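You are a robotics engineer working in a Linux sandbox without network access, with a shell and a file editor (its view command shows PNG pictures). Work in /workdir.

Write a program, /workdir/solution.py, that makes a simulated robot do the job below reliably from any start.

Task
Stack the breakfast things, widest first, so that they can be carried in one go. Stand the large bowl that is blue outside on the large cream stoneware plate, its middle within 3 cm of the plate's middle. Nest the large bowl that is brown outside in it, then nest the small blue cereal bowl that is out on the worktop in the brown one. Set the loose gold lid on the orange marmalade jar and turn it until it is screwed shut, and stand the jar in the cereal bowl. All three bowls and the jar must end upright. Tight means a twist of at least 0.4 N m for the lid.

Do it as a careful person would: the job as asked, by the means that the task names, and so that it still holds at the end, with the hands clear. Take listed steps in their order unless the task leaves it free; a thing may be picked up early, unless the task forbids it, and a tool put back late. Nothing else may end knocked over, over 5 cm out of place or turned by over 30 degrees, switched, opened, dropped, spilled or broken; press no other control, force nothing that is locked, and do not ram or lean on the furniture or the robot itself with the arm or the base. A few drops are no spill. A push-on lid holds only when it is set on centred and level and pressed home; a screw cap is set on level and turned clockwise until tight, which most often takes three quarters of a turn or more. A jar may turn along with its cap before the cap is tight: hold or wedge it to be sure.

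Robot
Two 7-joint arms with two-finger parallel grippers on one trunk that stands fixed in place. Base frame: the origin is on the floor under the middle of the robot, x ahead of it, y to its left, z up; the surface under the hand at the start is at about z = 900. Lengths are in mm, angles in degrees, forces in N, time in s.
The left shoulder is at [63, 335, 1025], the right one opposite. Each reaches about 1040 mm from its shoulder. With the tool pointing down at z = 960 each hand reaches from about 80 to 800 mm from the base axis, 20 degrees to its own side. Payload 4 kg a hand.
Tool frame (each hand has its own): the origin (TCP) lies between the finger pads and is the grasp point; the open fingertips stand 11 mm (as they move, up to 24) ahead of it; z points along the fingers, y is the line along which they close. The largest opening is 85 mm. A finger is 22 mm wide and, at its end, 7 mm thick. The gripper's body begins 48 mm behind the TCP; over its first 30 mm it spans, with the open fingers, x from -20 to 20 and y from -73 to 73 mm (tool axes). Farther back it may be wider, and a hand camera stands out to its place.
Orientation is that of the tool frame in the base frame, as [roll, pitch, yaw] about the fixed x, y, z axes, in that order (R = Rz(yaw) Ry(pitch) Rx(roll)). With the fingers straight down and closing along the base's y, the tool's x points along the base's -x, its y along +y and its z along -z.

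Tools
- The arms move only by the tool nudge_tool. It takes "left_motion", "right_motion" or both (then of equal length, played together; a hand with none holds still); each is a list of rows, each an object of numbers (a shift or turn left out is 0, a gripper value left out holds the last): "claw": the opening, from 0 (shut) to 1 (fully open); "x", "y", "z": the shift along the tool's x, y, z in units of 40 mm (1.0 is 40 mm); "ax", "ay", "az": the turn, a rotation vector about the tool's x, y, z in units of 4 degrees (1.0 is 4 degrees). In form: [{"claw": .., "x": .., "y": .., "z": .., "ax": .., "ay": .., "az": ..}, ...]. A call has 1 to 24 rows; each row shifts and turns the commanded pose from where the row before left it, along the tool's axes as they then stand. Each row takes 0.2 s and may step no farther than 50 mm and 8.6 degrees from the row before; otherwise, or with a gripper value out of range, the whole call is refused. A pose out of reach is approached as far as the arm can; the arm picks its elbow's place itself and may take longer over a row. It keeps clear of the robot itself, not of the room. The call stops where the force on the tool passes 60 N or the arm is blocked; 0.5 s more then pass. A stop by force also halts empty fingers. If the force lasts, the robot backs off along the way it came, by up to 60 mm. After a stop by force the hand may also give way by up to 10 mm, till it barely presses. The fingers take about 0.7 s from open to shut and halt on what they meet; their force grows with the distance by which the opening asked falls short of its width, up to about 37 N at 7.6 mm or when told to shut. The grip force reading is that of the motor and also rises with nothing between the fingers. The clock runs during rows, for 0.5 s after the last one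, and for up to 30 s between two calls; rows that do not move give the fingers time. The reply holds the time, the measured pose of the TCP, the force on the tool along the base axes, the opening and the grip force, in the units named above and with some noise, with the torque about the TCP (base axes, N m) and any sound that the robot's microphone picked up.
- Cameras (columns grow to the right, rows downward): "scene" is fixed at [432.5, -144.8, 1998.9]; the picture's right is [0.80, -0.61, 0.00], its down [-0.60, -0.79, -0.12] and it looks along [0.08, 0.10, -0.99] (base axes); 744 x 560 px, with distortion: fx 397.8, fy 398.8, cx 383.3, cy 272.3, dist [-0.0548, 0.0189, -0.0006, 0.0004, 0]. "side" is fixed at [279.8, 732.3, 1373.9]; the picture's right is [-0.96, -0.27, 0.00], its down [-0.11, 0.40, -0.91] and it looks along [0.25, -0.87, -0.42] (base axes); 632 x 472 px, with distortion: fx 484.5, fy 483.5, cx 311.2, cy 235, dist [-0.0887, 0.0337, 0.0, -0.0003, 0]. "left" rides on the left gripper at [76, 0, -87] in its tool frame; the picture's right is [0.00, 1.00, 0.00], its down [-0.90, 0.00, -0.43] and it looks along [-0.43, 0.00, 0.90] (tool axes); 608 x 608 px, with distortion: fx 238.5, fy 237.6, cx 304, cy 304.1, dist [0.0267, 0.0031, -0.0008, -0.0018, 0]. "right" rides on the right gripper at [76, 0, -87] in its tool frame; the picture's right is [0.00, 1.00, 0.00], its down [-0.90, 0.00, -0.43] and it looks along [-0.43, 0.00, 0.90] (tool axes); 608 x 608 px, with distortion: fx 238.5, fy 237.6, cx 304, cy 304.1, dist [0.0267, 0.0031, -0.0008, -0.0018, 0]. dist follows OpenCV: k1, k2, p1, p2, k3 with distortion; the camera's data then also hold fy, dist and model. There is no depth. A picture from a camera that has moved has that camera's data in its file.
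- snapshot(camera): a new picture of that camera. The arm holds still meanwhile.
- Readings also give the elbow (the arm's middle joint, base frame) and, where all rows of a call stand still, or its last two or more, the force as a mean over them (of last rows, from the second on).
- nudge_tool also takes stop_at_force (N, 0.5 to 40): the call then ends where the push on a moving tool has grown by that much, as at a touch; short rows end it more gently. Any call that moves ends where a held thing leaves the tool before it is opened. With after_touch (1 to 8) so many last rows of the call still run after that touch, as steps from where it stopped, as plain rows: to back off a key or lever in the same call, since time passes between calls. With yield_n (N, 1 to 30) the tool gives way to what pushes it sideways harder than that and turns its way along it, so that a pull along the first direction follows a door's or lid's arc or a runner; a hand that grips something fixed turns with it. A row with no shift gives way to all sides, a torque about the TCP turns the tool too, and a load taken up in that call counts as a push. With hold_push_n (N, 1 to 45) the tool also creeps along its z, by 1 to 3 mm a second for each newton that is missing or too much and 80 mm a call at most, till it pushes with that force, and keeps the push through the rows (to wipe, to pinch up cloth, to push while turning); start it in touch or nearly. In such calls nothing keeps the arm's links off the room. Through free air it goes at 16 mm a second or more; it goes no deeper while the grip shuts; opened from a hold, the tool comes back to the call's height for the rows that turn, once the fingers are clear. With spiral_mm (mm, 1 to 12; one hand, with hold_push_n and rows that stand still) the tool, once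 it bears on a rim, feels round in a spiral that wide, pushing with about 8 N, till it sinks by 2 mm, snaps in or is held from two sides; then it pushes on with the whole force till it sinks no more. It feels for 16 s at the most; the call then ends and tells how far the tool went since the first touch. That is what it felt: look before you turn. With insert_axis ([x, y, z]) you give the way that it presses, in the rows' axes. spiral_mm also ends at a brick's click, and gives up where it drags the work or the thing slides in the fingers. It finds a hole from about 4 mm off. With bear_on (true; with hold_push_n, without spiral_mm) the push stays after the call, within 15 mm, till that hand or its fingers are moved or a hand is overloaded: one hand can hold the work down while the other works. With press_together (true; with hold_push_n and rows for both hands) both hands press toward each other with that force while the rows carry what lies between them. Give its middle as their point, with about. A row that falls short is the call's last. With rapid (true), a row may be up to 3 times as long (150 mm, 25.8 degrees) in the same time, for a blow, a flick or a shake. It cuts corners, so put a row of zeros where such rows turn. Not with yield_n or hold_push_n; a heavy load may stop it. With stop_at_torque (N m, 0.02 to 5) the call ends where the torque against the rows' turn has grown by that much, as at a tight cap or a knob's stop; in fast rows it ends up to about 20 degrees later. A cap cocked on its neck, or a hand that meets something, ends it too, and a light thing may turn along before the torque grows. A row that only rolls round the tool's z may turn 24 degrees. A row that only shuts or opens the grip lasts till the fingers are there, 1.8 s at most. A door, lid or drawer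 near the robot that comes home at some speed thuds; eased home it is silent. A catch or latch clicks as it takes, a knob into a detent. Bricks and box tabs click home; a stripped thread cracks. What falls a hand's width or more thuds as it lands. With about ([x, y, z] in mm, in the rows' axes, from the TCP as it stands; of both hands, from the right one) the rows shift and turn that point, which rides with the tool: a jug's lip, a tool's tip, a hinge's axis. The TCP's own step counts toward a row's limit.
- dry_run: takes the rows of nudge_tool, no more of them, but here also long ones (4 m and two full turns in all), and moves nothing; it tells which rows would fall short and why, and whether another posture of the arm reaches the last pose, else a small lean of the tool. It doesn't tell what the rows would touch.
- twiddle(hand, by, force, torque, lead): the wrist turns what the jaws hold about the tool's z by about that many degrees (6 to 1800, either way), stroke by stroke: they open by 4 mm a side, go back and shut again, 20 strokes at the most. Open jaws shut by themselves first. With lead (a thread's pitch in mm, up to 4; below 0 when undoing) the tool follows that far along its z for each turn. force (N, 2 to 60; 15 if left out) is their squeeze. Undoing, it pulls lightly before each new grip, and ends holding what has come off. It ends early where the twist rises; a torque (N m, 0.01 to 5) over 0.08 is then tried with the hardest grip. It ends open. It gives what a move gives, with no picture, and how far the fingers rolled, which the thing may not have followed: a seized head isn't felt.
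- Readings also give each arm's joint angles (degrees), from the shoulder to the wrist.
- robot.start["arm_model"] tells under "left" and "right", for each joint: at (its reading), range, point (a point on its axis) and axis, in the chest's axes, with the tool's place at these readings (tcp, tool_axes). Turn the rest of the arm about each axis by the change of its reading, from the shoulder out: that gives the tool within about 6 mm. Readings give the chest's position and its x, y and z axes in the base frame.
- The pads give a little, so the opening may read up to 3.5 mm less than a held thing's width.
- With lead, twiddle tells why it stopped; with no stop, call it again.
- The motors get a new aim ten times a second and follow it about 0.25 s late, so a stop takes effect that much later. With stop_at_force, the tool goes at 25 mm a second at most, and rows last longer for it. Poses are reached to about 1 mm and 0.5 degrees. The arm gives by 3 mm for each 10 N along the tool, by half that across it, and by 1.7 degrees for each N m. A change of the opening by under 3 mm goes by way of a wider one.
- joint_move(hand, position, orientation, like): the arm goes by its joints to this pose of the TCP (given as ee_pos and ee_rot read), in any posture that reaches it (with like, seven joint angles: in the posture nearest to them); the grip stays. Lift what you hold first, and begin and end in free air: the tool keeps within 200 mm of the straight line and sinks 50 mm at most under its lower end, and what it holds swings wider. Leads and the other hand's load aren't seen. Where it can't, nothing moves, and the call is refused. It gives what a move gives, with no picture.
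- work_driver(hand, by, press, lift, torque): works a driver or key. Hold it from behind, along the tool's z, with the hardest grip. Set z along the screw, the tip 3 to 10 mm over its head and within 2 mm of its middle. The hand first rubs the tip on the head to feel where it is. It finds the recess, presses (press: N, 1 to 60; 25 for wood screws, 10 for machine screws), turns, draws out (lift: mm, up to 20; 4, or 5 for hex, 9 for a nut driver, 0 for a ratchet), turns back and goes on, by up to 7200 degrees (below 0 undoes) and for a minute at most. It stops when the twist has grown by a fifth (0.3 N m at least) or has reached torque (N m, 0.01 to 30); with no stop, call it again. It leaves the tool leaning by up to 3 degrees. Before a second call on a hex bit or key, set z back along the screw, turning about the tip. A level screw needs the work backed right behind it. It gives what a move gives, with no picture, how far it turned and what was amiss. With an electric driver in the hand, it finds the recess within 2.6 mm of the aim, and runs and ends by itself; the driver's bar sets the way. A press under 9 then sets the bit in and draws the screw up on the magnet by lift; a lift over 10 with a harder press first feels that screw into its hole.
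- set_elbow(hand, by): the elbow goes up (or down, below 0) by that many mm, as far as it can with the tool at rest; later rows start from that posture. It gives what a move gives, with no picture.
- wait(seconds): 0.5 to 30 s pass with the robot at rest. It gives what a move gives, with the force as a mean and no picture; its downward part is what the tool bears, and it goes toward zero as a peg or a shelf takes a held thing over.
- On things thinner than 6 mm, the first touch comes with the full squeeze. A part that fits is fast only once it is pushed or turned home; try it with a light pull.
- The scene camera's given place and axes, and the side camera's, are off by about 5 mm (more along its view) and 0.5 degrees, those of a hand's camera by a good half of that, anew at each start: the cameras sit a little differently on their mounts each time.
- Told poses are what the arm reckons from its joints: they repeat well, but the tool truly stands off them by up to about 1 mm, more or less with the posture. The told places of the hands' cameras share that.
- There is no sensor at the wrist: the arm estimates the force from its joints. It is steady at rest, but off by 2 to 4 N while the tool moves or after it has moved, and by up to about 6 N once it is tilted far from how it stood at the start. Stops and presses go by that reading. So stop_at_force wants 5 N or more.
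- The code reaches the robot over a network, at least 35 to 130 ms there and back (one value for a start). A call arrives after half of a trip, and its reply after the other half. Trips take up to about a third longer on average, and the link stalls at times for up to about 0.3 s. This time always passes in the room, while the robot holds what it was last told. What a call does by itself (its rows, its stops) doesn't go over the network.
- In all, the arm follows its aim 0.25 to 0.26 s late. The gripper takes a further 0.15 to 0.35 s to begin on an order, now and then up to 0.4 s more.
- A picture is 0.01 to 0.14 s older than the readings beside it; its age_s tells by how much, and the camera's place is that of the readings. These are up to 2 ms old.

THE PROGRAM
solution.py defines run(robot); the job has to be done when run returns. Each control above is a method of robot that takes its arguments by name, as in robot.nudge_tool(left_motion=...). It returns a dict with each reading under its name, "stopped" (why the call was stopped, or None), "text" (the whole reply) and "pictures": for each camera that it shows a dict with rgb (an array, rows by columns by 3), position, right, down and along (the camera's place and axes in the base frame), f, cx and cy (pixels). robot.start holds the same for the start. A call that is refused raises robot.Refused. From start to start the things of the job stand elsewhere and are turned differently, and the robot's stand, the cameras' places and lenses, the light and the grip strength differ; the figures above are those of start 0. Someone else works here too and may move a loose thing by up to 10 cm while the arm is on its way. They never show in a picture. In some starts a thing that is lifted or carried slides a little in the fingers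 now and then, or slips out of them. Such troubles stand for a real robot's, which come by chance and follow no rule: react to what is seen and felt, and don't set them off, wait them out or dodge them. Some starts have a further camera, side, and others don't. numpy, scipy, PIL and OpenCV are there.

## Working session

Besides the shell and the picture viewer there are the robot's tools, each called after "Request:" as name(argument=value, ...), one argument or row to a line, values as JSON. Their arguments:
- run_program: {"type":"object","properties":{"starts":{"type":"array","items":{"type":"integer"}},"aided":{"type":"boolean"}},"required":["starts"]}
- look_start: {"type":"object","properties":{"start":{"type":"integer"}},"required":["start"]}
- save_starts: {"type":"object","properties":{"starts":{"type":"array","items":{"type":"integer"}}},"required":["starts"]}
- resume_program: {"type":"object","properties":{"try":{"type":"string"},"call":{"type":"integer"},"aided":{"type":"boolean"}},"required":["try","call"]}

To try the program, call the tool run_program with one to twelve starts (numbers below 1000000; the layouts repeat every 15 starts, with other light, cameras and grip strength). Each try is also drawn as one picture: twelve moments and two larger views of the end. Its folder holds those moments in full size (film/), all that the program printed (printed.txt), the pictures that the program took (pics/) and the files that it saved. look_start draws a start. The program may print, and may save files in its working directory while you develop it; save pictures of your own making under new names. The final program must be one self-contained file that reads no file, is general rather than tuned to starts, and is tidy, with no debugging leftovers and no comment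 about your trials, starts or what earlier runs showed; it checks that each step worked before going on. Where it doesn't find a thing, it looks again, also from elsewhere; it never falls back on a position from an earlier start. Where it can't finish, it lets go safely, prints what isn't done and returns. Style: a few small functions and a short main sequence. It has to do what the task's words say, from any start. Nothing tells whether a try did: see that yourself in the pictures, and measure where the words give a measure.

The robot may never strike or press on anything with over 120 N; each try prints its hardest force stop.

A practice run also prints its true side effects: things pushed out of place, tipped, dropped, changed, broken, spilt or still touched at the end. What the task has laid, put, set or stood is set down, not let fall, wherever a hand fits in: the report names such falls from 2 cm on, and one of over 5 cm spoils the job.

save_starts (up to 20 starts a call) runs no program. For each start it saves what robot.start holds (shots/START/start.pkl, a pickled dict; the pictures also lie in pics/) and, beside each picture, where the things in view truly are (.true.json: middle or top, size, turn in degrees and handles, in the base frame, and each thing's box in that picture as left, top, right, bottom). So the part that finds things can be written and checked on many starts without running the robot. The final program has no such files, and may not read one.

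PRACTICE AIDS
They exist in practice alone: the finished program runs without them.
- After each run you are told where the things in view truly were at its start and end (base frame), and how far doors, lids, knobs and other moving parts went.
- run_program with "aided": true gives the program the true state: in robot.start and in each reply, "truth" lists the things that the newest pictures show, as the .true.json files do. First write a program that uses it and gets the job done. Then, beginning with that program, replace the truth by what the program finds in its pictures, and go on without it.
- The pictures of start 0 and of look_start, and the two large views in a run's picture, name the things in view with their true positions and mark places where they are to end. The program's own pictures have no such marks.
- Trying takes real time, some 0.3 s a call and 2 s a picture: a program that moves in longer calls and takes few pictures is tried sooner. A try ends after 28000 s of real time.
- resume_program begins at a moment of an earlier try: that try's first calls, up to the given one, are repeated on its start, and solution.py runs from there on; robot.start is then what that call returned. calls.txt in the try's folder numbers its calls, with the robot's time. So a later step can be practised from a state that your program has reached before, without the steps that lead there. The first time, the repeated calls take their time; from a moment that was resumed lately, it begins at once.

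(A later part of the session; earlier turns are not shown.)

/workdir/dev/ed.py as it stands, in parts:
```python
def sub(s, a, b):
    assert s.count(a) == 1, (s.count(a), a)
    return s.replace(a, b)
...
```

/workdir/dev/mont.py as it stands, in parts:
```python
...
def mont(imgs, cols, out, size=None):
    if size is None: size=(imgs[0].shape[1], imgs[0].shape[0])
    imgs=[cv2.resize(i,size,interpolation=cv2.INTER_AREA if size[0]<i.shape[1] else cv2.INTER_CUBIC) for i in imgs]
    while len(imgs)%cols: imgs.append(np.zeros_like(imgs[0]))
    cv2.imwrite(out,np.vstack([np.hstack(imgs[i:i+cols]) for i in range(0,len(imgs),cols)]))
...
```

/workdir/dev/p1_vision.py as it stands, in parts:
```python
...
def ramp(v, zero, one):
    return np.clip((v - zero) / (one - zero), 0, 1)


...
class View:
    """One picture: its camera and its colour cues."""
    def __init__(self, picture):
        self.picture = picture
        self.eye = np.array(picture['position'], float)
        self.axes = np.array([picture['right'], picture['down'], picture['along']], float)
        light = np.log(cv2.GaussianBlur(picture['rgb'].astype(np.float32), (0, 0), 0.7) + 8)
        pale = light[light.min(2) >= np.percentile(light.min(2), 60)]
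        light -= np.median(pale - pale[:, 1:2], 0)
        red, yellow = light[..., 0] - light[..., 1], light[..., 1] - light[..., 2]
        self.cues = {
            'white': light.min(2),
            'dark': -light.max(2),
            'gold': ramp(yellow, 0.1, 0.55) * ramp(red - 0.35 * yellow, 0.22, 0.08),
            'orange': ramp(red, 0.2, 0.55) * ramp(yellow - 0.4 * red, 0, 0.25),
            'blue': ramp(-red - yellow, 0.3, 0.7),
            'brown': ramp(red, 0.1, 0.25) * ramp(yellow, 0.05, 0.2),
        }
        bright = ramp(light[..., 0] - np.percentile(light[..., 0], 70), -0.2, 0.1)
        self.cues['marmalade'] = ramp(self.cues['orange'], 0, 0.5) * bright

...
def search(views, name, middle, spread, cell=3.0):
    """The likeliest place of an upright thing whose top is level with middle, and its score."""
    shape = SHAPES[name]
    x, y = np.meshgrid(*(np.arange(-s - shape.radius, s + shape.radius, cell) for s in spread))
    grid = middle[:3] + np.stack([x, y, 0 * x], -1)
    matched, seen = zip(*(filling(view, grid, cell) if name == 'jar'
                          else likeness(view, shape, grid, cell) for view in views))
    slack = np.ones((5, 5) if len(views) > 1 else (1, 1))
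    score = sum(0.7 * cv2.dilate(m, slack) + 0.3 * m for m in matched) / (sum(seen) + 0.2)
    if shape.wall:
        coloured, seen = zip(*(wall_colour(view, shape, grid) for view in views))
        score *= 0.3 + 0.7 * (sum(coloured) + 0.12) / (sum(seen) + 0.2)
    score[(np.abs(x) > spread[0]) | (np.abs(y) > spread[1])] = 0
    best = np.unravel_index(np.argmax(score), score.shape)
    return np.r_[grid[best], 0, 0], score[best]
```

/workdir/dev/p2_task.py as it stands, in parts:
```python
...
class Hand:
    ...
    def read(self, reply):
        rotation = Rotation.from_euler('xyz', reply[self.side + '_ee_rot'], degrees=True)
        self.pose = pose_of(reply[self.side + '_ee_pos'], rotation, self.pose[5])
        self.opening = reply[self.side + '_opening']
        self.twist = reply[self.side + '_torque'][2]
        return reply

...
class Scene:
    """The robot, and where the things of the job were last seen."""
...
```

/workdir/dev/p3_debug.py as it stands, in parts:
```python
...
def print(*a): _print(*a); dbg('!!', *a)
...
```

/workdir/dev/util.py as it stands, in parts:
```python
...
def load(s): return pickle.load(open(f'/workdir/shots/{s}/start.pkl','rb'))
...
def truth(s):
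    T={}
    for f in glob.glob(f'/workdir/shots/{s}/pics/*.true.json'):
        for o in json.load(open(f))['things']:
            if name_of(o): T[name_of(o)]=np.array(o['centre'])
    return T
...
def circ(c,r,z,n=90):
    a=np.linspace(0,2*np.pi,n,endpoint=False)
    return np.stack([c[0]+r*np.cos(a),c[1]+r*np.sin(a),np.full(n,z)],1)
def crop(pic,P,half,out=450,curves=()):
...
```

```bash
cd /workdir && cat dev/sum.py | head -50; cat dev/pr.sh; grep -n '!!' runs/021_start26/dbg.txt; for s in 20 21 22 23 24 25 26 27; do echo == $s; grep 'mean_twist' runs/021_start$s/dbg.txt | sed 's/.*Tz//' | awk '{printf "%s(%s) ", $1, $4}'; echo; grep 'M closed jar' runs/021_start$s/dbg.txt | tail -1; done
```

```text
# compact story of a run: true tilt (measured tilt) at each fit, by thing
import sys,re,glob,numpy as np
for run in sorted(glob.glob('runs/'+sys.argv[1])):
    out=run[5:]; cur=None
    for l in open(run+'/dbg.txt'):
        m=re.match(r'\s+([MH]) ([a-z ]+) \[(.*?)\] -> (None|\[.*?\]) seen (\S+) match (\S+) n\d+(?: TRUE .* tilt (\d+))?',l)
        if m:
            if m[2] not in sys.argv[2].split(','): continue
            if m[2]!=cur: out+='\n  '+m[2]+':'; cur=m[2]
            t='None' if m[4]=='None' else '%.0f'%np.hypot(*[float(x) for x in m[4][1:-1].split()][3:])
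            out+=f' {m[1]}{m[7]}({t})'+(f'[s{m[5]} m{m[6]}]' if float(m[6])<.8 or float(m[5])<.3 or m[2]=='plate' else '')
        elif 'grip<pick_up' in l: out+=' G'+re.search(r' o \S+ (\S+)',l)[1]
        elif 'feel<roll_level' in l: out+=' ROLL'+('!' if 'TOUCH' in l else '')+'o'+re.search(r' o (\S+)',l)[1]
        elif l.startswith('!!'): out+=' <'+l[3:].strip()[:60]+'>'
        elif 'out of reach' in l: out+=' <REACH '+l.split()[0]+'>'
    print(out)
#!/bin/bash
# pr.sh run from to : log lines between calls, without joints
awk -v a=$2 -v b=$3 '/^#[0-9]+/{n=substr($1,2)+0} n>=a&&n<=b' /workdir/runs/$1/dbg.txt | sed -E 's/ j \[[^]]*\]//; s/ +/ /g; s/\[ /[/g' | cut -c1-200
186:!! Trouble: the left hand did not get there (fell short)
197:!! Trouble: the left hand did not get there (fell short)
209:!! Trouble: the left hand did not get there (fell short)
221:!! Trouble: the left hand did not get there (fell short)
348:!! Trouble: the closed jar has slid in the fingers
401:!! All done.
== 20
0.61(39.7) 0.72(39.9) 0.71(39.7) 0.62(39.8) -0.01(0.0) 0.01(0.1) -0.01(0.1) -0.01(0.1) 
    M closed jar [ 390.7  -38.9 1050.9    0.    -0.1] -> [ 389.9  -38.  1050.9   -2.8    1.5] seen 1.00 match 0.98 n1 TRUE [ 390  -38 1045] top 1052.0 tilt 2 yaw 4.0
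== 21
0.65(36.5) 0.6(36.7) 0.78(36.3) 0.66(36.4) -0.05(0.0) -0.01(0.1) -0.07(0.1) 0.05(0.1) 
    M closed jar [ 437.8  -42.8 1052.4   -0.     0.2] -> [ 437.4  -41.6 1051.6   -3.8   -1. ] seen 1.00 match 0.98 n1 TRUE [ 438  -43 1046] top 1053.0 tilt 3 yaw 3.0
== 22
0.72(40.9) 0.84(40.0) 0.84(40.7) 0.65(40.6) -0.01(0.0) 0.01(0.0) 0.01(0.1) -0.01(0.1) 
    M closed jar [ 429.8  -34.3 1058.    -0.2   -0.2] -> [ 429.5  -33.5 1057.4   -0.7   -0.4] seen 1.00 match 1.00 n1 TRUE [ 431  -35 1053] top 1060.0 tilt 0 yaw 2.0
== 23
0.73(41.8) 0.73(41.1) 0.57(41.1) 0.64(41.8) -0.02(0.1) -0.01(0.1) -0.01(0.2) -0.02(0.0) 
    M closed jar [ 435.9  -41.3 1050.8   -0.3   -0.1] -> [ 436.1  -41.1 1049.2   -1.8    0.2] seen 1.00 match 0.98 n1 TRUE [ 436  -40 1046] top 1053.0 tilt 1 yaw -2.0
== 24
0.81(33.8) 0.71(33.7) 1.05(33.7) 1.05(33.6) 0.02(0.0) 0.05(0.1) 0.09(0.1) 0.09(0.0) 
    M closed jar [ 390.3  -44.8 1057.8   -0.1    0.1] -> [ 390.4  -45.  1057.6   -0.8   -0.4] seen 1.00 match 1.00 n1 TRUE [ 391  -46 1052] top 1059.0 tilt 0 yaw 2.0
== 25
0.43(41.0) 0.62(41.0) 0.54(40.8) 0.45(40.5) -0.19(0.0) -0.17(0.1) -0.19(0.0) -0.2(0.0) 
    M closed jar [ 386.3  -47.7 1055.4    0.1   -0. ] -> [ 386.2  -47.  1053.8   -0.9    0.7] seen 1.00 match 0.97 n1 TRUE [ 385  -47 1051] top 1058.0 tilt 1 yaw 2.0
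== 26
0.65(24.4) 0.8(24.9) 0.74(24.6) 0.73(24.7) -0.02(0.1) 0.0(0.0) 0.0(0.1) 0.02(0.0) 
    M closed jar [ 428.6 -149.9 1053.6    0.1   -0.4] -> [ 428.  -148.8 1051.9   -1.2    0.9] seen 1.00 match 0.97 n1 TRUE [ 428 -148 1045] top 1052.0 tilt 2 yaw -16.0
== 27
0.63(36.7) 0.55(37.1) 0.61(36.9) 0.55(36.0) -0.1(0.0) -0.12(0.1) -0.1(0.0) -0.09(0.0) 
    M closed jar [ 390.7  -41.6 1051.2    0.     0.1] -> [ 388.8  -41.3 1051.1   -1.5    0. ] seen 1.00 match 0.99 n1 TRUE [ 390  -40 1045] top 1052.0 tilt 1 yaw 4.0
```

```bash
cd /workdir && sed -n 165,245p runs/021_start26/dbg.txt | sed -E 's/ +/ /g; s/\[ /[/g' | cut -c1-330
```

```text
#111 174.3 l feel<<genexpr> [628.3 -11. 972.6] F [0.4 -0.4 -0.1] Tz 0.07 o 85.1 0.1 j [23, 37, -18, 76, 24, 47, -29] 
#112 176.2 l grip<pick_up [628.4 -10.7 972.9] F [0.8 -0.1 -0.9] Tz 0.06 o 70.3 25.0 j [23, 37, -18, 76, 24, 46, -29] 
#113 177.2 l move<carry [628.2 -10.3 991.8] F [-0.2 -0.2 -6. ] Tz 0.07 o 70.3 24.9 j [23, 36, -19, 74, 23, 49, -28] 
#114 snap left
 H jar [631.3 -11.4 1022.2 0.2 -0.1] -> [631. -12.1 1018.1 0.2 -0.1] seen 0.97 match 0.76 n3 TRUE [630 -10 971] top 1022.5 tilt 0 yaw -90.0
#115 178.5 l move<carry [627.2 -11.1 1007.9] F [-1.6 0.2 -5.8] Tz 0.01 o 70.3 24.9 j [23, 35, -19, 72, 23, 52, -27] 
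#116 snap left
 H jar [630. -12.9 1034.2 0.1 -0. ] -> [630.3 -12.8 1033.7 0.1 -0.1] seen 0.96 match 0.76 n3 TRUE [629 -11 986] top 1037.5 tilt 0 yaw -90.0
#117 182.6 l move<carry [461.7 168. 1008. ] F [0.9 -0.7 -5.6] Tz -0.1 o 70.3 25.3 j [1, 5, -23, 115, 6, 35, -8] 
#118 snap left
 H jar [464.7 166.2 1033.8 0.2 -0.1] -> [465. 166.3 1035. 0.2 -0.1] seen 0.97 match 0.80 n1 TRUE [463 168 987] top 1038.5 tilt 0 yaw -90.0
#119 183.8 l move<carry [460.8 166.8 997.5] F [-0.3 -0.6 -6. ] Tz 0.16 o 70.3 25.1 j [1, 6, -23, 116, 7, 34, -9] 
#120 186.1 l feel<set_down [460.9 166.4 972.5] F [0.9 -1.1 -4.6] Tz 0.07 o 70.3 25.0 j [3, 8, -22, 120, 10, 28, -12] TOUCH 
#121 187.3 l grip<let_go [460.9 166.4 972.6] F [0.8 -1.4 -1. ] Tz 0.06 o 85.1 0.1 j [3, 8, -22, 120, 10, 28, -12] 
#122 190.1 l move<let_go [418.3 182.4 1070.7] F [-0.1 -0.2 -1.4] Tz 0.02 o 85.1 0.0 j [-1, -6, -21, 112, -3, 48, 0] 
#123 snap left
 S jar 1 [461.9 167.4 1003. ] 0.51
 M jar [463.9 165.4 1003. 0. 0. ] -> [463.9 165.5 1003. 0. 0. ] seen 1.00 match 1.00 n1 TRUE [462 167 951] top 1002.5 tilt 0 yaw -90.0
#124 191.3 l move<travel [418.4 183.2 1109.1] F [0.1 -0.2 -1.2] Tz -0.11 o 85.1 0.1 j [-1, -7, -20, 106, -3, 55, 1] 
#125 195.9 l move<travel [824. 225.1 1108.8] F [1.2 -0.3 -0.6] Tz -0.02 o 85.1 0.0 j [6, 51, -1, 21, -3, 80, -81] 
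#126 199.0 l move<travel [890.1 219. 1002.4] F [0.3 0. 0.1] Tz 0.12 o 85.1 0.0 j [6, 69, 5, 2, -10, 81, -81] left hand out of reach, approached as far as the arm can: row 10 (row 10: joint 4 at its end (1 is at the shoulder); short by 17.0 mm and 0.0 degrees)
!! Trouble: the left hand did not get there (fell short)
#127 199.8 l grip<let_go [890.2 219.1 1002.8] F [-0.4 -0.3 -0.3] Tz 0.03 o 85.1 0.4 j [6, 69, 5, 2, -10, 81, -81] 
#128 201.6 l move<let_go [856.7 226.6 1051.1] F [0.4 -1.4 -1.4] Tz 0.19 o 85.1 0.0 j [6, 56, 4, 22, -8, 74, -79] 
#129 202.8 l move<travel [827.4 229.7 1110.3] F [-0.2 0.4 -2. ] Tz -0.19 o 85.1 0.0 j [6, 51, 4, 22, -8, 79, -80] 
#130 204.6 l move<travel [651.3 207.2 1109.6] F [-0.3 0.4 -0.8] Tz -0.16 o 85.1 0.1 j [12, 47, 5, 23, -4, 110, -75] 
#131 205.6 l move<travel [651.8 206.4 1109.7] F [0.2 0. -0.7] Tz -0.14 o 85.1 0.1 j [13, 48, 5, 21, -4, 111, -76] 
#132 snap left
 S lid 1 [940. 202. 914.] 0.52
 M lid [939. 211. 914. 0. 0.] -> [954.2 204.9 914.1 -0. 0. ] seen 0.53 match 0.67 n3 TRUE [630 130 907] top 914.0 tilt 0 yaw -90.0
#133 208.3 l move<travel [823.3 225.3 1110.3] F [0.2 0. -1.7] Tz 0.07 o 85.1 0.1 j [11, 51, 10, 22, -4, 79, -98] 
#134 210.9 l move<travel [875.8 216.4 1035.1] F [0.9 -0.1 -1.6] Tz -0.05 o 85.1 0.0 j [10, 66, 14, 2, -9, 84, -99] left hand out of reach, approached as far as the arm can: row 8 (row 8: joint 4 at its end (1 is at the shoulder); short by 10.0 mm and 0.0 degrees)
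!! Trouble: the left hand did not get there (fell short)
#135 211.7 l grip<let_go [875.8 216.5 1035.1] F [1.6 0.1 -1.7] Tz -0.04 o 85.1 0.0 j [10, 66, 14, 2, -9, 84, -99] 
#136 213.6 l move<let_go [838.7 217.4 1084.1] F [0.7 -0.3 -0.7] Tz -0.06 o 85.1 0.1 j [12, 53, 13, 22, -7, 77, -98] 
#137 214.6 l move<travel [825. 221.2 1110. ] F [0.3 -0.5 -1.2] Tz -0.1 o 85.1 0.1 j [12, 51, 13, 22, -7, 79, -97] 
#138 218.8 l move<travel [359.7 370.5 1219.1] F [1. -0.5 -1.8] Tz -0.09 o 85.1 0.1 j [1, -8, 14, 84, -6, 94, -53] 
#139 221.9 l move<travel [651.6 204.9 1110.7] F [-0.7 0.4 -1.2] Tz -0.05 o 85.1 0.1 j [13, 47, 7, 23, -6, 110, -75] 
#140 222.9 l move<travel [651.6 205.3 1111.1] F [-0.2 0.6 1.1] Tz 0.14 o 85.1 0.0 j [13, 47, 7, 22, -6, 111, -76] 
#141 snap left
 S lid 1 [939.2 201.9 914. ] 0.52
 M lid [954.2 204.9 914. 0. 0. ] -> [953.5 204.7 914.2 -0. 0. ] seen 0.53 match 0.67 n3 TRUE [630 130 907] top 914.0 tilt 0 yaw -90.0
#142 225.0 l move<travel [822.7 222.7 1108.4] F [-0.6 -0.5 -0.7] Tz 0.01 o 85.1 0.1 j [8, 51, 6, 22, -10, 80, -80] 
#143 227.8 l move<travel [876.5 216.5 1034. ] F [-0.9 -0.4 -0.5] Tz -0.03 o 85.1 0.0 j [6, 67, 6, 1, -11, 84, -82] left hand out of reach, approached as far as the arm can: row 8 (row 8: joint 4 at its end (1 is at the shoulder); short by 10.0 mm and 0.0 degrees)
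!! Trouble: the left hand did not get there (fell short)
#144 228.7 l grip<let_go [876.8 216.7 1034.6] F [-0.2 -0.3 -0.6] Tz -0.08 o 85.1 0.1 j [6, 67, 6, 1, -11, 84, -82] 
#145 230.4 l move<let_go [841.3 224.5 1083.6] F [0.6 -0.9 -0.9] Tz -0.05 o 85.1 0.0 j [7, 54, 7, 21, -11, 78, -80] 
#146 231.4 l move<travel [825.6 225.9 1109.5] F [0.2 -0.8 -1.7] Tz 0.02 o 85.1 0.1 j [7, 51, 7, 22, -10, 79, -80] 
#147 235.4 l move<travel [359.1 369. 1218.9] F [0.7 -0.5 -0.6] Tz -0.02 o 85.1 0.1 j [-3, -9, 10, 84, -6, 94, -53] 
#148 239.2 l move<travel [650.3 203.9 1109.8] F [0. 0.4 -0.8] Tz -0.11 o 85.1 0.1 j [13, 47, 3, 22, -2, 111, -76] 
#149 240.2 l move<travel [650.9 204.5 1110.4] F [-0.2 1.1 -0.2] Tz -0.14 o 85.1 0.2 j [12, 48, 3, 22, -2, 111, -76] 
#150 snap left
 S lid 1 [940.5 203.7 914. ] 0.52
 M lid [953.5 204.7 914. 0. 0. ] -> [954.5 204.9 913.8 -0. 0. ] seen 0.52 match 0.66 n3 TRUE [630 130 907] top 914.0 tilt 0 yaw -90.0
#151 242.5 l move<travel [823.5 223.5 1109.4] F [0.7 0.1 -1.4] Tz 0.03 o 85.1 0.1 j [6, 51, 2, 23, -7, 79, -81] 
#152 245.2 l move<travel [876.8 216.9 1034.3] F [-0.1 0.3 0. ] Tz 0.06 o 85.1 0.0 j [6, 66, 10, 2, -14, 83, -82] left hand out of reach, approached as far as the arm can: row 8 (row 8: joint 4 at its end (1 is at the shoulder); short by 10.0 mm and 0.0 degrees)
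!! Trouble: the left hand did not get there (fell short)
#153 245.9 l grip<let_go [876.8 217. 1034.4] F [-0.2 0.5 -0.2] Tz 0.0 o 85.1 0.0 j [6, 66, 9, 2, -14, 83, -82] 
#154 247.9 l move<let_go [841.6 224.8 1082.9] F [0.4 0.2 -0.6] Tz -0.05 o 85.1 0.0 j [8, 54, 10, 21, -14, 78, -79] 
#155 248.9 l move<travel [825.7 226.6 1109.8] F [0.9 0.4 -1.2] Tz -0.11 o 85.1 0.0 j [8, 51, 10, 22, -13, 79, -79] 
#156 253.1 l move<travel [359.6 370. 1219.8] F [1.7 -0.5 0. ] Tz -0.11 o 85.1 0.1 j [0, -9, 12, 84, -6, 94, -53] 
#157 256.1 l move<travel [650.6 204.7 1109.6] F [-0.1 -0.1 -0.4] Tz -0.12 o 85.1 0.0 j [13, 47, 5, 23, -4, 110, -76] 
#158 257.1 l move<travel [651.8 205.1 1110.1] F [-0.8 -0.3 -1. ] Tz -0.02 o 85.1 0.1 j [13, 47, 6, 22, -4, 110, -76] 
#159 snap left
 S lid 1 [941.5 203.9 914. ] 0.53
 M lid [954.5 204.9 914. 0. 0. ] -> None seen 0.54 match 0.62 n3 TRUE [630 130 907] top 914.0 tilt 0 yaw -90.0
#160 261.1 l move<travel [360.1 369.6 1220.4] F [0.8 -0.9 -1.1] Tz 0.11 o 85.1 0.0 j [-1, -8, 12, 83, -6, 95, -52] 
#161 snap left
#162 snap right
#163 snap scene
 S lid 3 [624. 121. 914.] 0.7
#164 264.9 l move<travel [557. 69.1 1111.5] F [-0.3 0.9 -0.6] Tz -0.16 o 85.1 0.1 j [26, 36, -4, 43, 3, 100, -94] 
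#165 265.9 l move<travel [555.6 69.7 1110.2] F [0.5 0.3 -1. ] Tz -0.04 o 85.1 0.1 j [26, 37, -4, 43, 3, 100, -94] 
#166 snap left
 S lid 1 [631. 130. 914.] 0.82
 M lid [624. 121. 914. 0. 0.] -> [629.6 129.3 920.2 -0. 0. ] seen 1.00 match 1.00 n1 TRUE [630 130 907] top 914.0 tilt 0 yaw -90.0
#167 267.8 l move<travel [629.4 130.5 1108.7] F [0.2 0. -0.1] Tz 0.09 o 85.1 0.1 j [19, 48, 1, 22, -1, 111, -109] 
#168 270.6 l move<travel [628.9 128.9 972.8] F [0.6 0. -0.1] Tz -0.06 o 85.1 0.0 j [20, 44, 1, 54, -1, 82, -109] 
#169 snap left
 S lid 1 [630.6 134.3 920.2] 0.82
 M lid [629.6 129.3 920.2 -0. 0. ] -> [631.6 130.5 916.9 0. 0. ] seen 1.00 match 0.98 n1 TRUE [630 130 907] top 914.0 tilt 0 yaw -90.0
```

View /workdir/runs/021_start26/film.png

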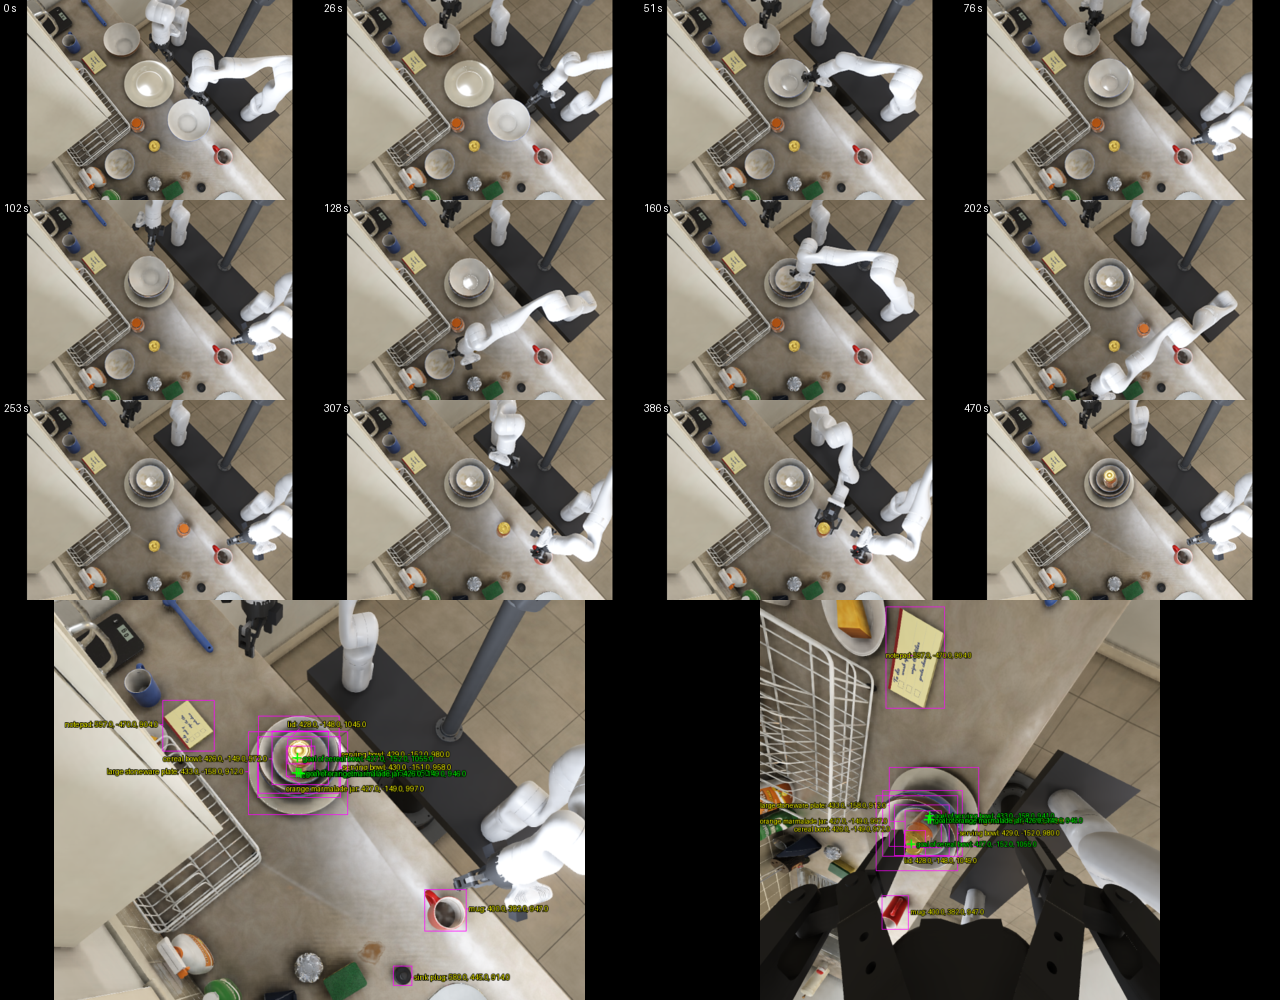

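```bash
cd /workdir && head -8 runs/021_start26/dbg.txt | cut -c1-200; ls shots | tr '\n' ' '; echo; ls runs/021_start26/pics | head -8; ls dev; grep -h 'S lid' runs/021_*/dbg.txt | awk '{print $3, $NF}' | sort | uniq -c; grep -h 'M lid' runs/021_*/dbg.txt runs/018_*/dbg.txt| sed 's/.*seen/seen/' | cut -c1-20 | sort | uniq -c
```

```text
    S plate 3 [ 425. -168.  924.] 0.59
    S blue bowl 3 [ 416.  150. 1000.] 0.46
    S brown bowl 3 [ 379. -457. 1000.] 0.57
    S cereal bowl 3 [811.  83. 968.] 0.59
    S jar 3 [ 622.  -13. 1003.] 0.67
    S lid 3 [939. 211. 914.] 0.77
#1 6.3 r move<travel [ 352.3 -261.7 1205.6] F [-0.7 -0.7  0. ] Tz 0.15 o 85.1 0.1 j [19, -6, 6, 83, -1, 97, 45]  
#2 11.7 r move<travel [ 359.6 -370.5 1219.6] F [-0.7 -0.9 -0.5] Tz 0.04 o 85.1 0.1 j [-3, -8, 11, 84, -7, 94, -52]  
0 1 10 11 12 13 14 15 16 17 18 19 2 3 4 5 6 7 8 9 
000_left.json
000_left.png
000_right.json
000_right.png
000_scene.json
000_scene.png
000_side.json
000_side.png
build.sh
cases.py
core0.py
e1.py
e10.py
e11.py
e12.py
e2.py
e3.py
e4.py
e5.py
e6.py
e7.py
e8.py
e9.py
ed.py
fake.py
held.py
mont.py
ov.py
p1_vision.py
p2_old.py
p2_old2.py
p2_old3.py
p2_task.py
p3_debug.py
pr.sh
rm.py
show.sh
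sum.py
tr.py
tv.py
util.py
v0.py
      3 1 0.52
      1 1 0.53
      7 1 0.81
     10 1 0.82
      1 3 0.7
      2 3 0.75
      1 3 0.77
      1 3 0.78
      1 3 0.84
      1 3 0.85
      1 3 0.87
      1 3 0.88
      1 seen 0.52 match 0.66
      2 seen 0.53 match 0.67
      1 seen 0.54 match 0.62
      5 seen 1.00 match 0.97
      5 seen 1.00 match 0.98
      8 seen 1.00 match 0.99
     11 seen 1.00 match 1.00
```

```bash
cd /workdir && cat dev/fake.py; cat dev/ed.py; cat dev/rm.py
```

```text
# kinematic stand-in to catch plain coding errors before a real try
import sys; sys.path.insert(0,'dev')
from util import load,truth
src=open('dev/p1_vision.py').read()+open('dev/p2_task.py').read()
exec(src)
class Fake:
    class Refused(Exception): pass
    def __init__(s,n): s.start=load(n); s.st=dict(s.start); s.t=0; s.calls=0; s.pics=0; s.turned=0
    def snapshot(s,camera): s.pics+=1; return {'pictures':s.st['pictures']}
    def nudge_tool(s,**kw):
        s.calls+=1; s.st['stopped']=None
        for h in('left','right'):
            rows=kw.get(h+'_motion')
            if not rows: continue
            assert len(rows)<=24
            p=np.array(s.st[h+'_ee_pos']);R=Rotation.from_euler('xyz',s.st[h+'_ee_rot'],degrees=True)
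            if 'stop_at_force' in kw and s.st[h+'_finger_force']>0 and kw['stop_at_force']==6: rows=rows[:int(len(rows)*.65+.5)]
            for r in rows:
                d=np.array([r.get(k,0) for k in'xyz'])*40; a=np.array([r.get('a'+k,0) for k in'xyz'])*4
                assert np.linalg.norm(d)<=50 and (np.linalg.norm(a)<=8.6 or (not d.any() and not a[:2].any() and abs(a[2])<=24)),(d,a)
                p=p+R.apply(d);R=R*Rotation.from_rotvec(a,degrees=True); s.t+=.2
                w=np.linalg.norm(p-309.5*R.apply(UP)-[63,335 if h=='left' else -335,1025])
                if not 270<w<728: print('REACH',h,p,w)
                if 'claw' in r:
                    o=r['claw']*85; z=R.apply(UP)[2]; s.t+=.6*(len(rows)==1)
                    if o==0: o=71 if z>-.5 else 61 if z<-.995 or abs(R.apply([0,1,0])[2])<.05 else 6
                    s.st[h+'_torque']=[0,0,0]; s.st[h+'_opening']=o; s.st[h+'_finger_force']=36*(r['claw']==0)
                if 'stop_at_torque' in kw:
                    s.turned+=a[2]
                    if s.turned>260: s.st['stopped']='the torque grew'; s.st[h+'_torque']=[0,0,s.st[h+'_torque'][2]]; break
                elif s.turned>260 and 0<a[2]<3: s.st[h+'_torque']=[0,0,s.st[h+'_torque'][2]+a[2]*.25]; o='left' if h=='right' else 'right'; s.st[o+'_torque']=[0,0,-s.st[h+'_torque'][2]]
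            s.st[h+'_ee_pos']=p;s.st[h+'_ee_rot']=R.as_euler('xyz',degrees=True)
        s.t+=.6; s.last=s.st
        return s.st
_s=search
def search(views,name,middle,*a,**k): return _s(views,name,middle,*a,**k) if len(views)>1 and a[0][0]>300 else (np.r_[middle[:3],0,0],.8)
def measure(view,name,guess,doubt,placed=None,*a,**k):
    if placed: return placed(np.zeros(6))
    return np.array(guess[0])*[1,1,1,.4,.4]
dbg=print
for n in map(int,sys.argv[1:]):
    f=Fake(n); run(f); print(n,'time',round(f.t),'calls',f.calls,'pics',f.pics)
def sub(s, a, b):
    assert s.count(a) == 1, (s.count(a), a)
    return s.replace(a, b)
def subf(s, start, end, new):
    i = s.index(start); j = s.index(end, i)
    return s[:i] + new + s[j:]
# replay the standing-thing measurements of runs offline
import sys,re,glob,pickle; sys.path.insert(0,'dev')
from util import *; from ov import picfile,nums
from multiprocessing import Pool
exec(open('dev/p1_vision.py').read()+open('dev/p2_task.py').read())
np.set_printoptions(precision=1,suppress=True)
def one2(run):
    global prev,op
    out=[]; places={}; call=0; hc=-1; ops={'l':85,'r':85}
    for l in open(run+'/dbg.txt'):
        if l[0]=='#':
            w=l.split(); call=int(w[0][1:])
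            if w[1]=='snap': op=ops.get(w[2][0],85)
            else: ops[w[2]]=float(re.search(r' o (\S+)',l)[1])
        m=re.match(r'\s+S ([a-z ]+) 3 \[(.*?)\]',l)
        if m: places[m[1]]=np.r_[nums(m[2]),0,0]
        m=re.match(r'\s+([MH]) ([a-z ]+) \[(.*?)\] -> (None|\[.*?\]).*TRUE \[(.*?)\] top (\S+) tilt (\d+)',l)
        if not m: continue
        if m[1]=='M' and SHAPES[m[2]].cue=='white':
            sc=Scene.__new__(Scene); sc.places=dict(places); sc.places[m[2]]=nums(m[3])
            pic=readpic(picfile(run,call)); v=View(pic)
            R=Rotation.from_matrix(np.array([pic['right'],pic['down'],pic['along']]).T@np.array([[0,1,0],[-.9,0,-.43],[-.43,0,.9]])/np.array([.99745,1,.99745]))
            v.hide_gripper(pose_of(v.eye-R.apply([76,0,-87]),R,0),op)
            if hc==call: v.hide_thing(hn,places[hn])
            ok=sc.recheck(v,m[2],12 if hc==call else 40,hc==call); p=sc.places[m[2]]
            c=p[:3]-tilt(p).apply(SHAPES[m[2]].height/2*UP); e=np.linalg.norm(c-nums(m[5])); te=abs(np.hypot(*p[3:])-int(m[7]))
            out.append((run[5:],call,m[2],ok,round(float(e),1),round(float(te),1),round(apart(nums(m[3]),nums(m[5])))))
        if m[4]!='None': places[m[2]]=nums(m[4])
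        if m[1]=='H': hn=m[2]; hc=call
    return out
if __name__=='__main__':
    res=sum(Pool(4).map(one2,sorted(glob.glob('runs/'+sys.argv[1]))),[])
    print(len(res),'median err',np.median([r[4] for r in res]))
    for r in res:
        if not r[3] or r[4]>3.5 or r[5]>1.8: print(r)
```

Request:
save_starts(
  starts=[20,21,22,23,24,25,26,27,28,29,30,31,32,33,34,35,36,37,38,39],
)

```text
shots/20: start.pkl, pics/000_scene.true.json, pics/000_right.true.json, pics/000_left.true.json, pics/000_side.true.json
shots/21: start.pkl, pics/000_scene.true.json, pics/000_right.true.json, pics/000_left.true.json, pics/000_side.true.json
shots/22: start.pkl, pics/000_scene.true.json, pics/000_right.true.json, pics/000_left.true.json, pics/000_side.true.json
shots/23: start.pkl, pics/000_scene.true.json, pics/000_right.true.json, pics/000_left.true.json, pics/000_side.true.json
shots/24: start.pkl, pics/000_scene.true.json, pics/000_right.true.json, pics/000_left.true.json, pics/000_side.true.json
shots/25: start.pkl, pics/000_scene.true.json, pics/000_right.true.json, pics/000_left.true.json, pics/000_side.true.json
shots/26: start.pkl, pics/000_scene.true.json, pics/000_right.true.json, pics/000_left.true.json, pics/000_side.true.json
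shots/27: start.pkl, pics/000_scene.true.json, pics/000_right.true.json, pics/000_left.true.json, pics/000_side.true.json
shots/28: start.pkl, pics/000_scene.true.json, pics/000_right.true.json, pics/000_left.true.json, pics/000_side.true.json
shots/29: start.pkl, pics/000_scene.true.json, pics/000_right.true.json, pics/000_left.true.json, pics/000_side.true.json
shots/30: start.pkl, pics/000_scene.true.json, pics/000_right.true.json, pics/000_left.true.json, pics/000_side.true.json
shots/31: start.pkl, pics/000_scene.true.json, pics/000_right.true.json, pics/000_left.true.json, pics/000_side.true.json
shots/32: start.pkl, pics/000_scene.true.json, pics/000_right.true.json, pics/000_left.true.json, pics/000_side.true.json
shots/33: start.pkl, pics/000_scene.true.json, pics/000_right.true.json, pics/000_left.true.json, pics/000_side.true.json
shots/34: start.pkl, pics/000_scene.true.json, pics/000_right.true.json, pics/000_left.true.json, pics/000_side.true.json
shots/35: start.pkl, pics/000_scene.true.json, pics/000_right.true.json, pics/000_left.true.json, pics/000_side.true.json
shots/36: start.pkl, pics/000_scene.true.json, pics/000_right.true.json, pics/000_left.true.json, pics/000_side.true.json
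shots/37: start.pkl, pics/000_scene.true.json, pics/000_right.true.json, pics/000_left.true.json, pics/000_side.true.json
shots/38: start.pkl, pics/000_scene.true.json, pics/000_right.true.json, pics/000_left.true.json, pics/000_side.true.json
shots/39: start.pkl, pics/000_scene.true.json, pics/000_right.true.json, pics/000_left.true.json, pics/000_side.true.json
```

Request:
save_starts(
  starts=[40,41,42,43,44,45,46,47,48,49,50,51,52,53,54,55,56,57,58,59],
)

```text
shots/40: start.pkl, pics/000_scene.true.json, pics/000_right.true.json, pics/000_left.true.json, pics/000_side.true.json
shots/41: start.pkl, pics/000_scene.true.json, pics/000_right.true.json, pics/000_left.true.json, pics/000_side.true.json
shots/42: start.pkl, pics/000_scene.true.json, pics/000_right.true.json, pics/000_left.true.json, pics/000_side.true.json
shots/43: start.pkl, pics/000_scene.true.json, pics/000_right.true.json, pics/000_left.true.json, pics/000_side.true.json
shots/44: start.pkl, pics/000_scene.true.json, pics/000_right.true.json, pics/000_left.true.json, pics/000_side.true.json
shots/45: start.pkl, pics/000_scene.true.json, pics/000_right.true.json, pics/000_left.true.json, pics/000_side.true.json
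shots/46: start.pkl, pics/000_scene.true.json, pics/000_right.true.json, pics/000_left.true.json, pics/000_side.true.json
shots/47: start.pkl, pics/000_scene.true.json, pics/000_right.true.json, pics/000_left.true.json, pics/000_side.true.json
shots/48: start.pkl, pics/000_scene.true.json, pics/000_right.true.json, pics/000_left.true.json, pics/000_side.true.json
shots/49: start.pkl, pics/000_scene.true.json, pics/000_right.true.json, pics/000_left.true.json, pics/000_side.true.json
shots/50: start.pkl, pics/000_scene.true.json, pics/000_right.true.json, pics/000_left.true.json, pics/000_side.true.json
shots/51: start.pkl, pics/000_scene.true.json, pics/000_right.true.json, pics/000_left.true.json, pics/000_side.true.json
shots/52: start.pkl, pics/000_scene.true.json, pics/000_right.true.json, pics/000_left.true.json, pics/000_side.true.json
shots/53: start.pkl, pics/000_scene.true.json, pics/000_right.true.json, pics/000_left.true.json, pics/000_side.true.json
shots/54: start.pkl, pics/000_scene.true.json, pics/000_right.true.json, pics/000_left.true.json, pics/000_side.true.json
shots/55: start.pkl, pics/000_scene.true.json, pics/000_right.true.json, pics/000_left.true.json, pics/000_side.true.json
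shots/56: start.pkl, pics/000_scene.true.json, pics/000_right.true.json, pics/000_left.true.json, pics/000_side.true.json
shots/57: start.pkl, pics/000_scene.true.json, pics/000_right.true.json, pics/000_left.true.json, pics/000_side.true.json
shots/58: start.pkl, pics/000_scene.true.json, pics/000_right.true.json, pics/000_left.true.json, pics/000_side.true.json
shots/59: start.pkl, pics/000_scene.true.json, pics/000_right.true.json, pics/000_left.true.json, pics/000_side.true.json
```

Request:
save_starts(
  starts=[60,61,62,63,64,65,66,67,68,69,70,71,72,73,74,75,76,77,78,79],
)

```text
shots/60: start.pkl, pics/000_scene.true.json, pics/000_right.true.json, pics/000_left.true.json, pics/000_side.true.json
shots/61: start.pkl, pics/000_scene.true.json, pics/000_right.true.json, pics/000_left.true.json, pics/000_side.true.json
shots/62: start.pkl, pics/000_scene.true.json, pics/000_right.true.json, pics/000_left.true.json, pics/000_side.true.json
shots/63: start.pkl, pics/000_scene.true.json, pics/000_right.true.json, pics/000_left.true.json, pics/000_side.true.json
shots/64: start.pkl, pics/000_scene.true.json, pics/000_right.true.json, pics/000_left.true.json, pics/000_side.true.json
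shots/65: start.pkl, pics/000_scene.true.json, pics/000_right.true.json, pics/000_left.true.json, pics/000_side.true.json
shots/66: start.pkl, pics/000_scene.true.json, pics/000_right.true.json, pics/000_left.true.json, pics/000_side.true.json
shots/67: start.pkl, pics/000_scene.true.json, pics/000_right.true.json, pics/000_left.true.json, pics/000_side.true.json
shots/68: start.pkl, pics/000_scene.true.json, pics/000_right.true.json, pics/000_left.true.json, pics/000_side.true.json
shots/69: start.pkl, pics/000_scene.true.json, pics/000_right.true.json, pics/000_left.true.json, pics/000_side.true.json
shots/70: start.pkl, pics/000_scene.true.json, pics/000_right.true.json, pics/000_left.true.json, pics/000_side.true.json
shots/71: start.pkl, pics/000_scene.true.json, pics/000_right.true.json, pics/000_left.true.json, pics/000_side.true.json
shots/72: start.pkl, pics/000_scene.true.json, pics/000_right.true.json, pics/000_left.true.json, pics/000_side.true.json
shots/73: start.pkl, pics/000_scene.true.json, pics/000_right.true.json, pics/000_left.true.json, pics/000_side.true.json
shots/74: start.pkl, pics/000_scene.true.json, pics/000_right.true.json, pics/000_left.true.json, pics/000_side.true.json
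shots/75: start.pkl, pics/000_scene.true.json, pics/000_right.true.json, pics/000_left.true.json, pics/000_side.true.json
shots/76: start.pkl, pics/000_scene.true.json, pics/000_right.true.json, pics/000_left.true.json, pics/000_side.true.json
shots/77: start.pkl, pics/000_scene.true.json, pics/000_right.true.json, pics/000_left.true.json, pics/000_side.true.json
shots/78: start.pkl, pics/000_scene.true.json, pics/000_right.true.json, pics/000_left.true.json, pics/000_side.true.json
shots/79: start.pkl, pics/000_scene.true.json, pics/000_right.true.json, pics/000_left.true.json, pics/000_side.true.json
```

```bash
cd /workdir && cat dev/util.py; python3 dev/ov.py 021_start26 132,166 2>&1 | tail -3; head -30 dev/ov.py
```

```text
import pickle, json, glob, cv2, numpy as np
def load(s): return pickle.load(open(f'/workdir/shots/{s}/start.pkl','rb'))
def name_of(o):
    if 'centre' not in o: return None
    n=o['name']
    if n=='serving bowl': return 'blue' if max(o['size'][:2])>215 else 'brown'
    return {'large stoneware plate':'plate','cereal bowl':'cereal','orange marmalade jar':'jar','lid':'lid'}.get(n,n)
def truth(s):
    T={}
    for f in glob.glob(f'/workdir/shots/{s}/pics/*.true.json'):
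        for o in json.load(open(f))['things']:
            if name_of(o): T[name_of(o)]=np.array(o['centre'])
    return T
def project(pic,P):
    P=np.asarray(P,float)
    d=P-np.array(pic['position'])
    z=d@np.array(pic['along']); x=d@np.array(pic['right'])/z; y=d@np.array(pic['down'])/z
    k1,k2,p1,p2,k3=pic['dist']; r=x*x+y*y; g=1+r*(k1+r*(k2+r*k3))
    return np.stack([pic['f']*(x*g+2*p1*x*y+p2*(r+2*x*x))+pic['cx'],pic['fy']*(y*g+p1*(r+2*y*y)+2*p2*x*y)+pic['cy']],-1)
def circ(c,r,z,n=90):
    a=np.linspace(0,2*np.pi,n,endpoint=False)
    return np.stack([c[0]+r*np.cos(a),c[1]+r*np.sin(a),np.full(n,z)],1)
def crop(pic,P,half,out=450,curves=()):
    u,v=project(pic,P); k=out/(2*half)
    M=np.array([[k,0,out/2-k*u],[0,k,out/2-k*v]])
    im=cv2.warpAffine(np.ascontiguousarray(pic['rgb'][...,::-1]),M,(out,out),flags=cv2.INTER_CUBIC)
    for C in curves:
        for q in project(pic,C):
            q=M@[q[0],q[1],1]
            if abs(q).max()<5000: cv2.circle(im,(int(round(q[0])),int(round(q[1]))),1,(0,255,0),-1)
    return im
def readpic(png):
    p=json.load(open(png[:-4]+'.json')); p['rgb']=cv2.imread(png)[...,::-1].copy()
    for k in('position','right','down','along','dist'): p[k]=np.array(p[k],float)
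    return p
# overlay: python3 dev/ov.py run call[,call..]  -> draws guesses/results of the M lines after these snapshots
import sys,re,glob,pickle; sys.path.insert(0,'dev')
from util import *; from mont import mont
exec(open('dev/p1_vision.py').read())
def picfile(run,call,cam=None):
    log=pickle.load(open(f'{run}/log.pkl','rb'))
    e=[e for e in log if e['call']==call][0]; cam=cam or e['cams'][0]
    k=[x for x in log if cam in x['cams']].index(e) if False else [x['call'] for x in log if cam in x['cams']].index(call)
    return sorted(glob.glob(f'{run}/pics/*_{cam}.png'))[k]
def nums(s): return np.array([float(x) for x in re.findall(r'-?\d+\.?\d*',s)])
if __name__=='__main__':
    run=glob.glob('runs/'+sys.argv[1])[0]; L=open(run+'/dbg.txt').read().split('\n'); ims=[]
    for call in map(int,sys.argv[2].split(',')):
        p=readpic(picfile(run,call)); im=p['rgb'][...,::-1].copy(); v=View(p)
        i=[k for k,l in enumerate(L) if l.startswith(f'#{call} ')][0]+1
        while L[i].startswith('    '):
            m=re.match(r'\s+[MH] ([a-z ]+) \[(.*?)\] -> (None|\[.*?\])',L[i]); i+=1
            if not m: continue
            for txt,col in((m[2],(0,0,255)),(m[3],(0,255,0))):
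                if txt=='None': continue
                pl=nums(txt)
                for q in v.project(pl[:3]+tilt(pl).apply(SHAPES[m[1]].edge*way(np.arange(0,360,4)))): cv2.circle(im,tuple(np.round(q).astype(int).tolist()),1,col,-1)
        cv2.putText(im,str(call),(5,25),0,0.8,(0,255,255),2); ims.append(im)
    mont(ims,min(len(ims),int(sys.argv[3]) if len(sys.argv)>3 else 3),'tmp/ov.png',(608,608))
```

View /workdir/tmp/ov.png

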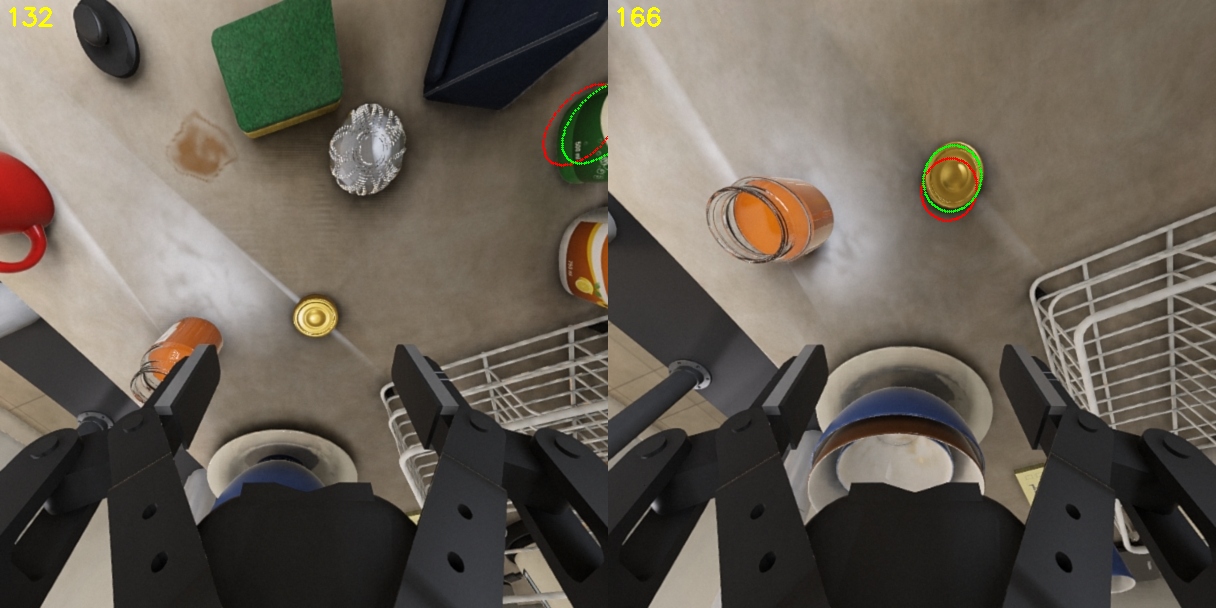

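```bash
cd /workdir && cat > dev/ts.py <<'EOF'
# start search: score at the true place against the best score elsewhere
import sys; sys.path.insert(0,'dev')
from util import load,truth
from multiprocessing import Pool
src=open('dev/p1_vision.py').read()+open('dev/p2_task.py').read()
src=src.replace("    best = np.unravel_index(","    LAST[name]=(grid,score)\n    best = np.unravel_index(")
LAST={}
exec(src)
np.set_printoptions(precision=2,suppress=True,linewidth=200)
class R: pass
def one(n):
    r=R(); r.start=load(n); sc=Scene(r); T=truth(n); out={}
    for name,(grid,score) in LAST.items():
        t=T.get(name.split()[0])
        if t is None: out[name]=(n,None); continue
        d=np.hypot(*(grid[...,:2]-t[:2]).transpose(2,0,1)); near=d<45
        a=np.unravel_index(np.argmax(score*near),score.shape); b=np.unravel_index(np.argmax(score*~near),score.shape)
        out[name]=(n,round(float(score[a]),2),round(float(score[b]),2),int(d[a]),grid[b][:2].astype(int).tolist(),t[:2].astype(int).tolist())
    out['mount']=(n,[h.mount is not None for h in sc.hands])
    return out
if __name__=='__main__':
    res=Pool(4).map(one,range(int(sys.argv[1]),int(sys.argv[2])))
    print('no mount',[r['mount'] for r in res if not all(r['mount'][1])])
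    for name in res[0]:
        if name=='mount': continue
        L=[r[name] for r in res if r[name][1] is not None]
        print(name,len(L),'true',np.percentile([l[1] for l in L],[0,10,50]),'false',np.percentile([l[2] for l in L],[50,90,100]),'maxerr',max(l[3] for l in L))
        for l in sorted(L,key=lambda l:l[1]-l[2])[:4]: print('   ',l)
EOF
time python3 dev/ts.py 0 80
```

```text
no mount []
plate 80 true [0.59 0.76 0.85] false [0.33 0.38 0.45] maxerr 12
    (26, 0.59, 0.36, 12, [752, 543], [433, -158])
    (64, 0.59, 0.32, 3, [980, 615], [468, -63])
    (31, 0.73, 0.37, 6, [803, 147], [427, -60])
    (36, 0.68, 0.32, 12, [461, 240], [440, -50])
blue bowl 80 true [0.46 0.65 0.74] false [0.3  0.39 0.48] maxerr 12
    (26, 0.46, 0.29, 1, [404, -102], [415, 149])
    (9, 0.63, 0.41, 6, [338, -372], [398, 225])
    (69, 0.57, 0.32, 3, [362, -12], [398, 225])
    (64, 0.54, 0.29, 12, [827, 186], [470, 220])
brown bowl 80 true [0.38 0.57 0.73] false [0.25 0.3  0.34] maxerr 28
    (29, 0.41, 0.3, 17, [730, 476], [394, -396])
    (70, 0.38, 0.24, 4, [703, -535], [367, -397])
    (52, 0.5, 0.29, 2, [391, -76], [375, -347])
    (36, 0.5, 0.26, 25, [397, -73], [387, -353])
cereal bowl 80 true [0.56 0.66 0.8 ] false [0.31 0.42 0.51] maxerr 21
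    (4, 0.57, 0.5, 7, [895, -529], [850, 154])
    (53, 0.74, 0.51, 12, [826, -532], [790, 158])
    (64, 0.56, 0.31, 21, [901, 512], [850, 154])
    (60, 0.71, 0.45, 4, [844, -574], [821, 100])
jar 80 true [0.29 0.56 0.73] false [0.15 0.31 0.48] maxerr 15
    (69, 0.29, 0.31, 7, [865, 140], [591, 274])
    (72, 0.7, 0.48, 7, [865, 125], [580, 40])
    (66, 0.58, 0.34, 9, [922, 125], [630, 40])
    (54, 0.61, 0.37, 2, [868, 140], [591, 274])
lid 72 true [0.6  0.7  0.85] false [0.54 0.6  0.77] maxerr 18
    (26, 0.73, 0.77, 12, [939, 211], [630, 130])
    (36, 0.6, 0.53, 18, [969, 235], [630, 180])
    (46, 0.62, 0.55, 5, [678, 394], [630, 180])
    (76, 0.66, 0.57, 6, [969, 241], [630, 180])
real	0m51.895s
user	1m22.731s
sys	0m5.592s
```

```bash
cd /workdir && python3 - <<'EOF'
import sys; sys.path.insert(0,'dev')
from ed import *
s=open('dev/p1_vision.py').read()
s=sub(s,"""            'gold': ramp(yellow, 0.1, 0.55) * ramp(red - 0.35 * yellow, 0.22, 0.08),
""","""            'gold': (ramp(yellow, 0.1, 0.55) * ramp(red, -0.2, -0.04)
                     * ramp(red - 0.35 * yellow, 0.22, 0.08)),
""")
open('dev/p1_vision.py','w').write(s)
EOF
python3 dev/ts.py 0 80 | tail -5; python3 - <<'EOF'
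import sys; sys.path.insert(0,'/workdir/dev')
from util import *; from mont import mont
exec(open('/workdir/dev/p1_vision.py').read())
ims=[]
for n in (36,46,76,26):
    st=load(n); t=truth(n)['lid']+[0,0,7]
    for cam in('scene','left','right'):
        p=st['pictures'][cam]; v=View(p)
        ims.append(crop(p,t,30,200))
        q=dict(p); q['rgb']=np.repeat((v.cues['gold']*255).astype(np.uint8)[...,None],3,2); ims.append(crop(q,t,30,200,[circ(t,29.4,914,24)]))
mont(ims,6,'/workdir/tmp/a.png',(200,200))
EOF
```

```text
lid 72 true [0.6  0.7  0.85] false [0.47 0.52 0.63] maxerr 18
    (1, 0.63, 0.51, 8, [732, -452], [630, 180])
    (31, 0.6, 0.48, 7, [603, -440], [630, 180])
    (46, 0.62, 0.48, 5, [714, -482], [630, 180])
    (79, 0.75, 0.58, 5, [780, -449], [680, 180])
```

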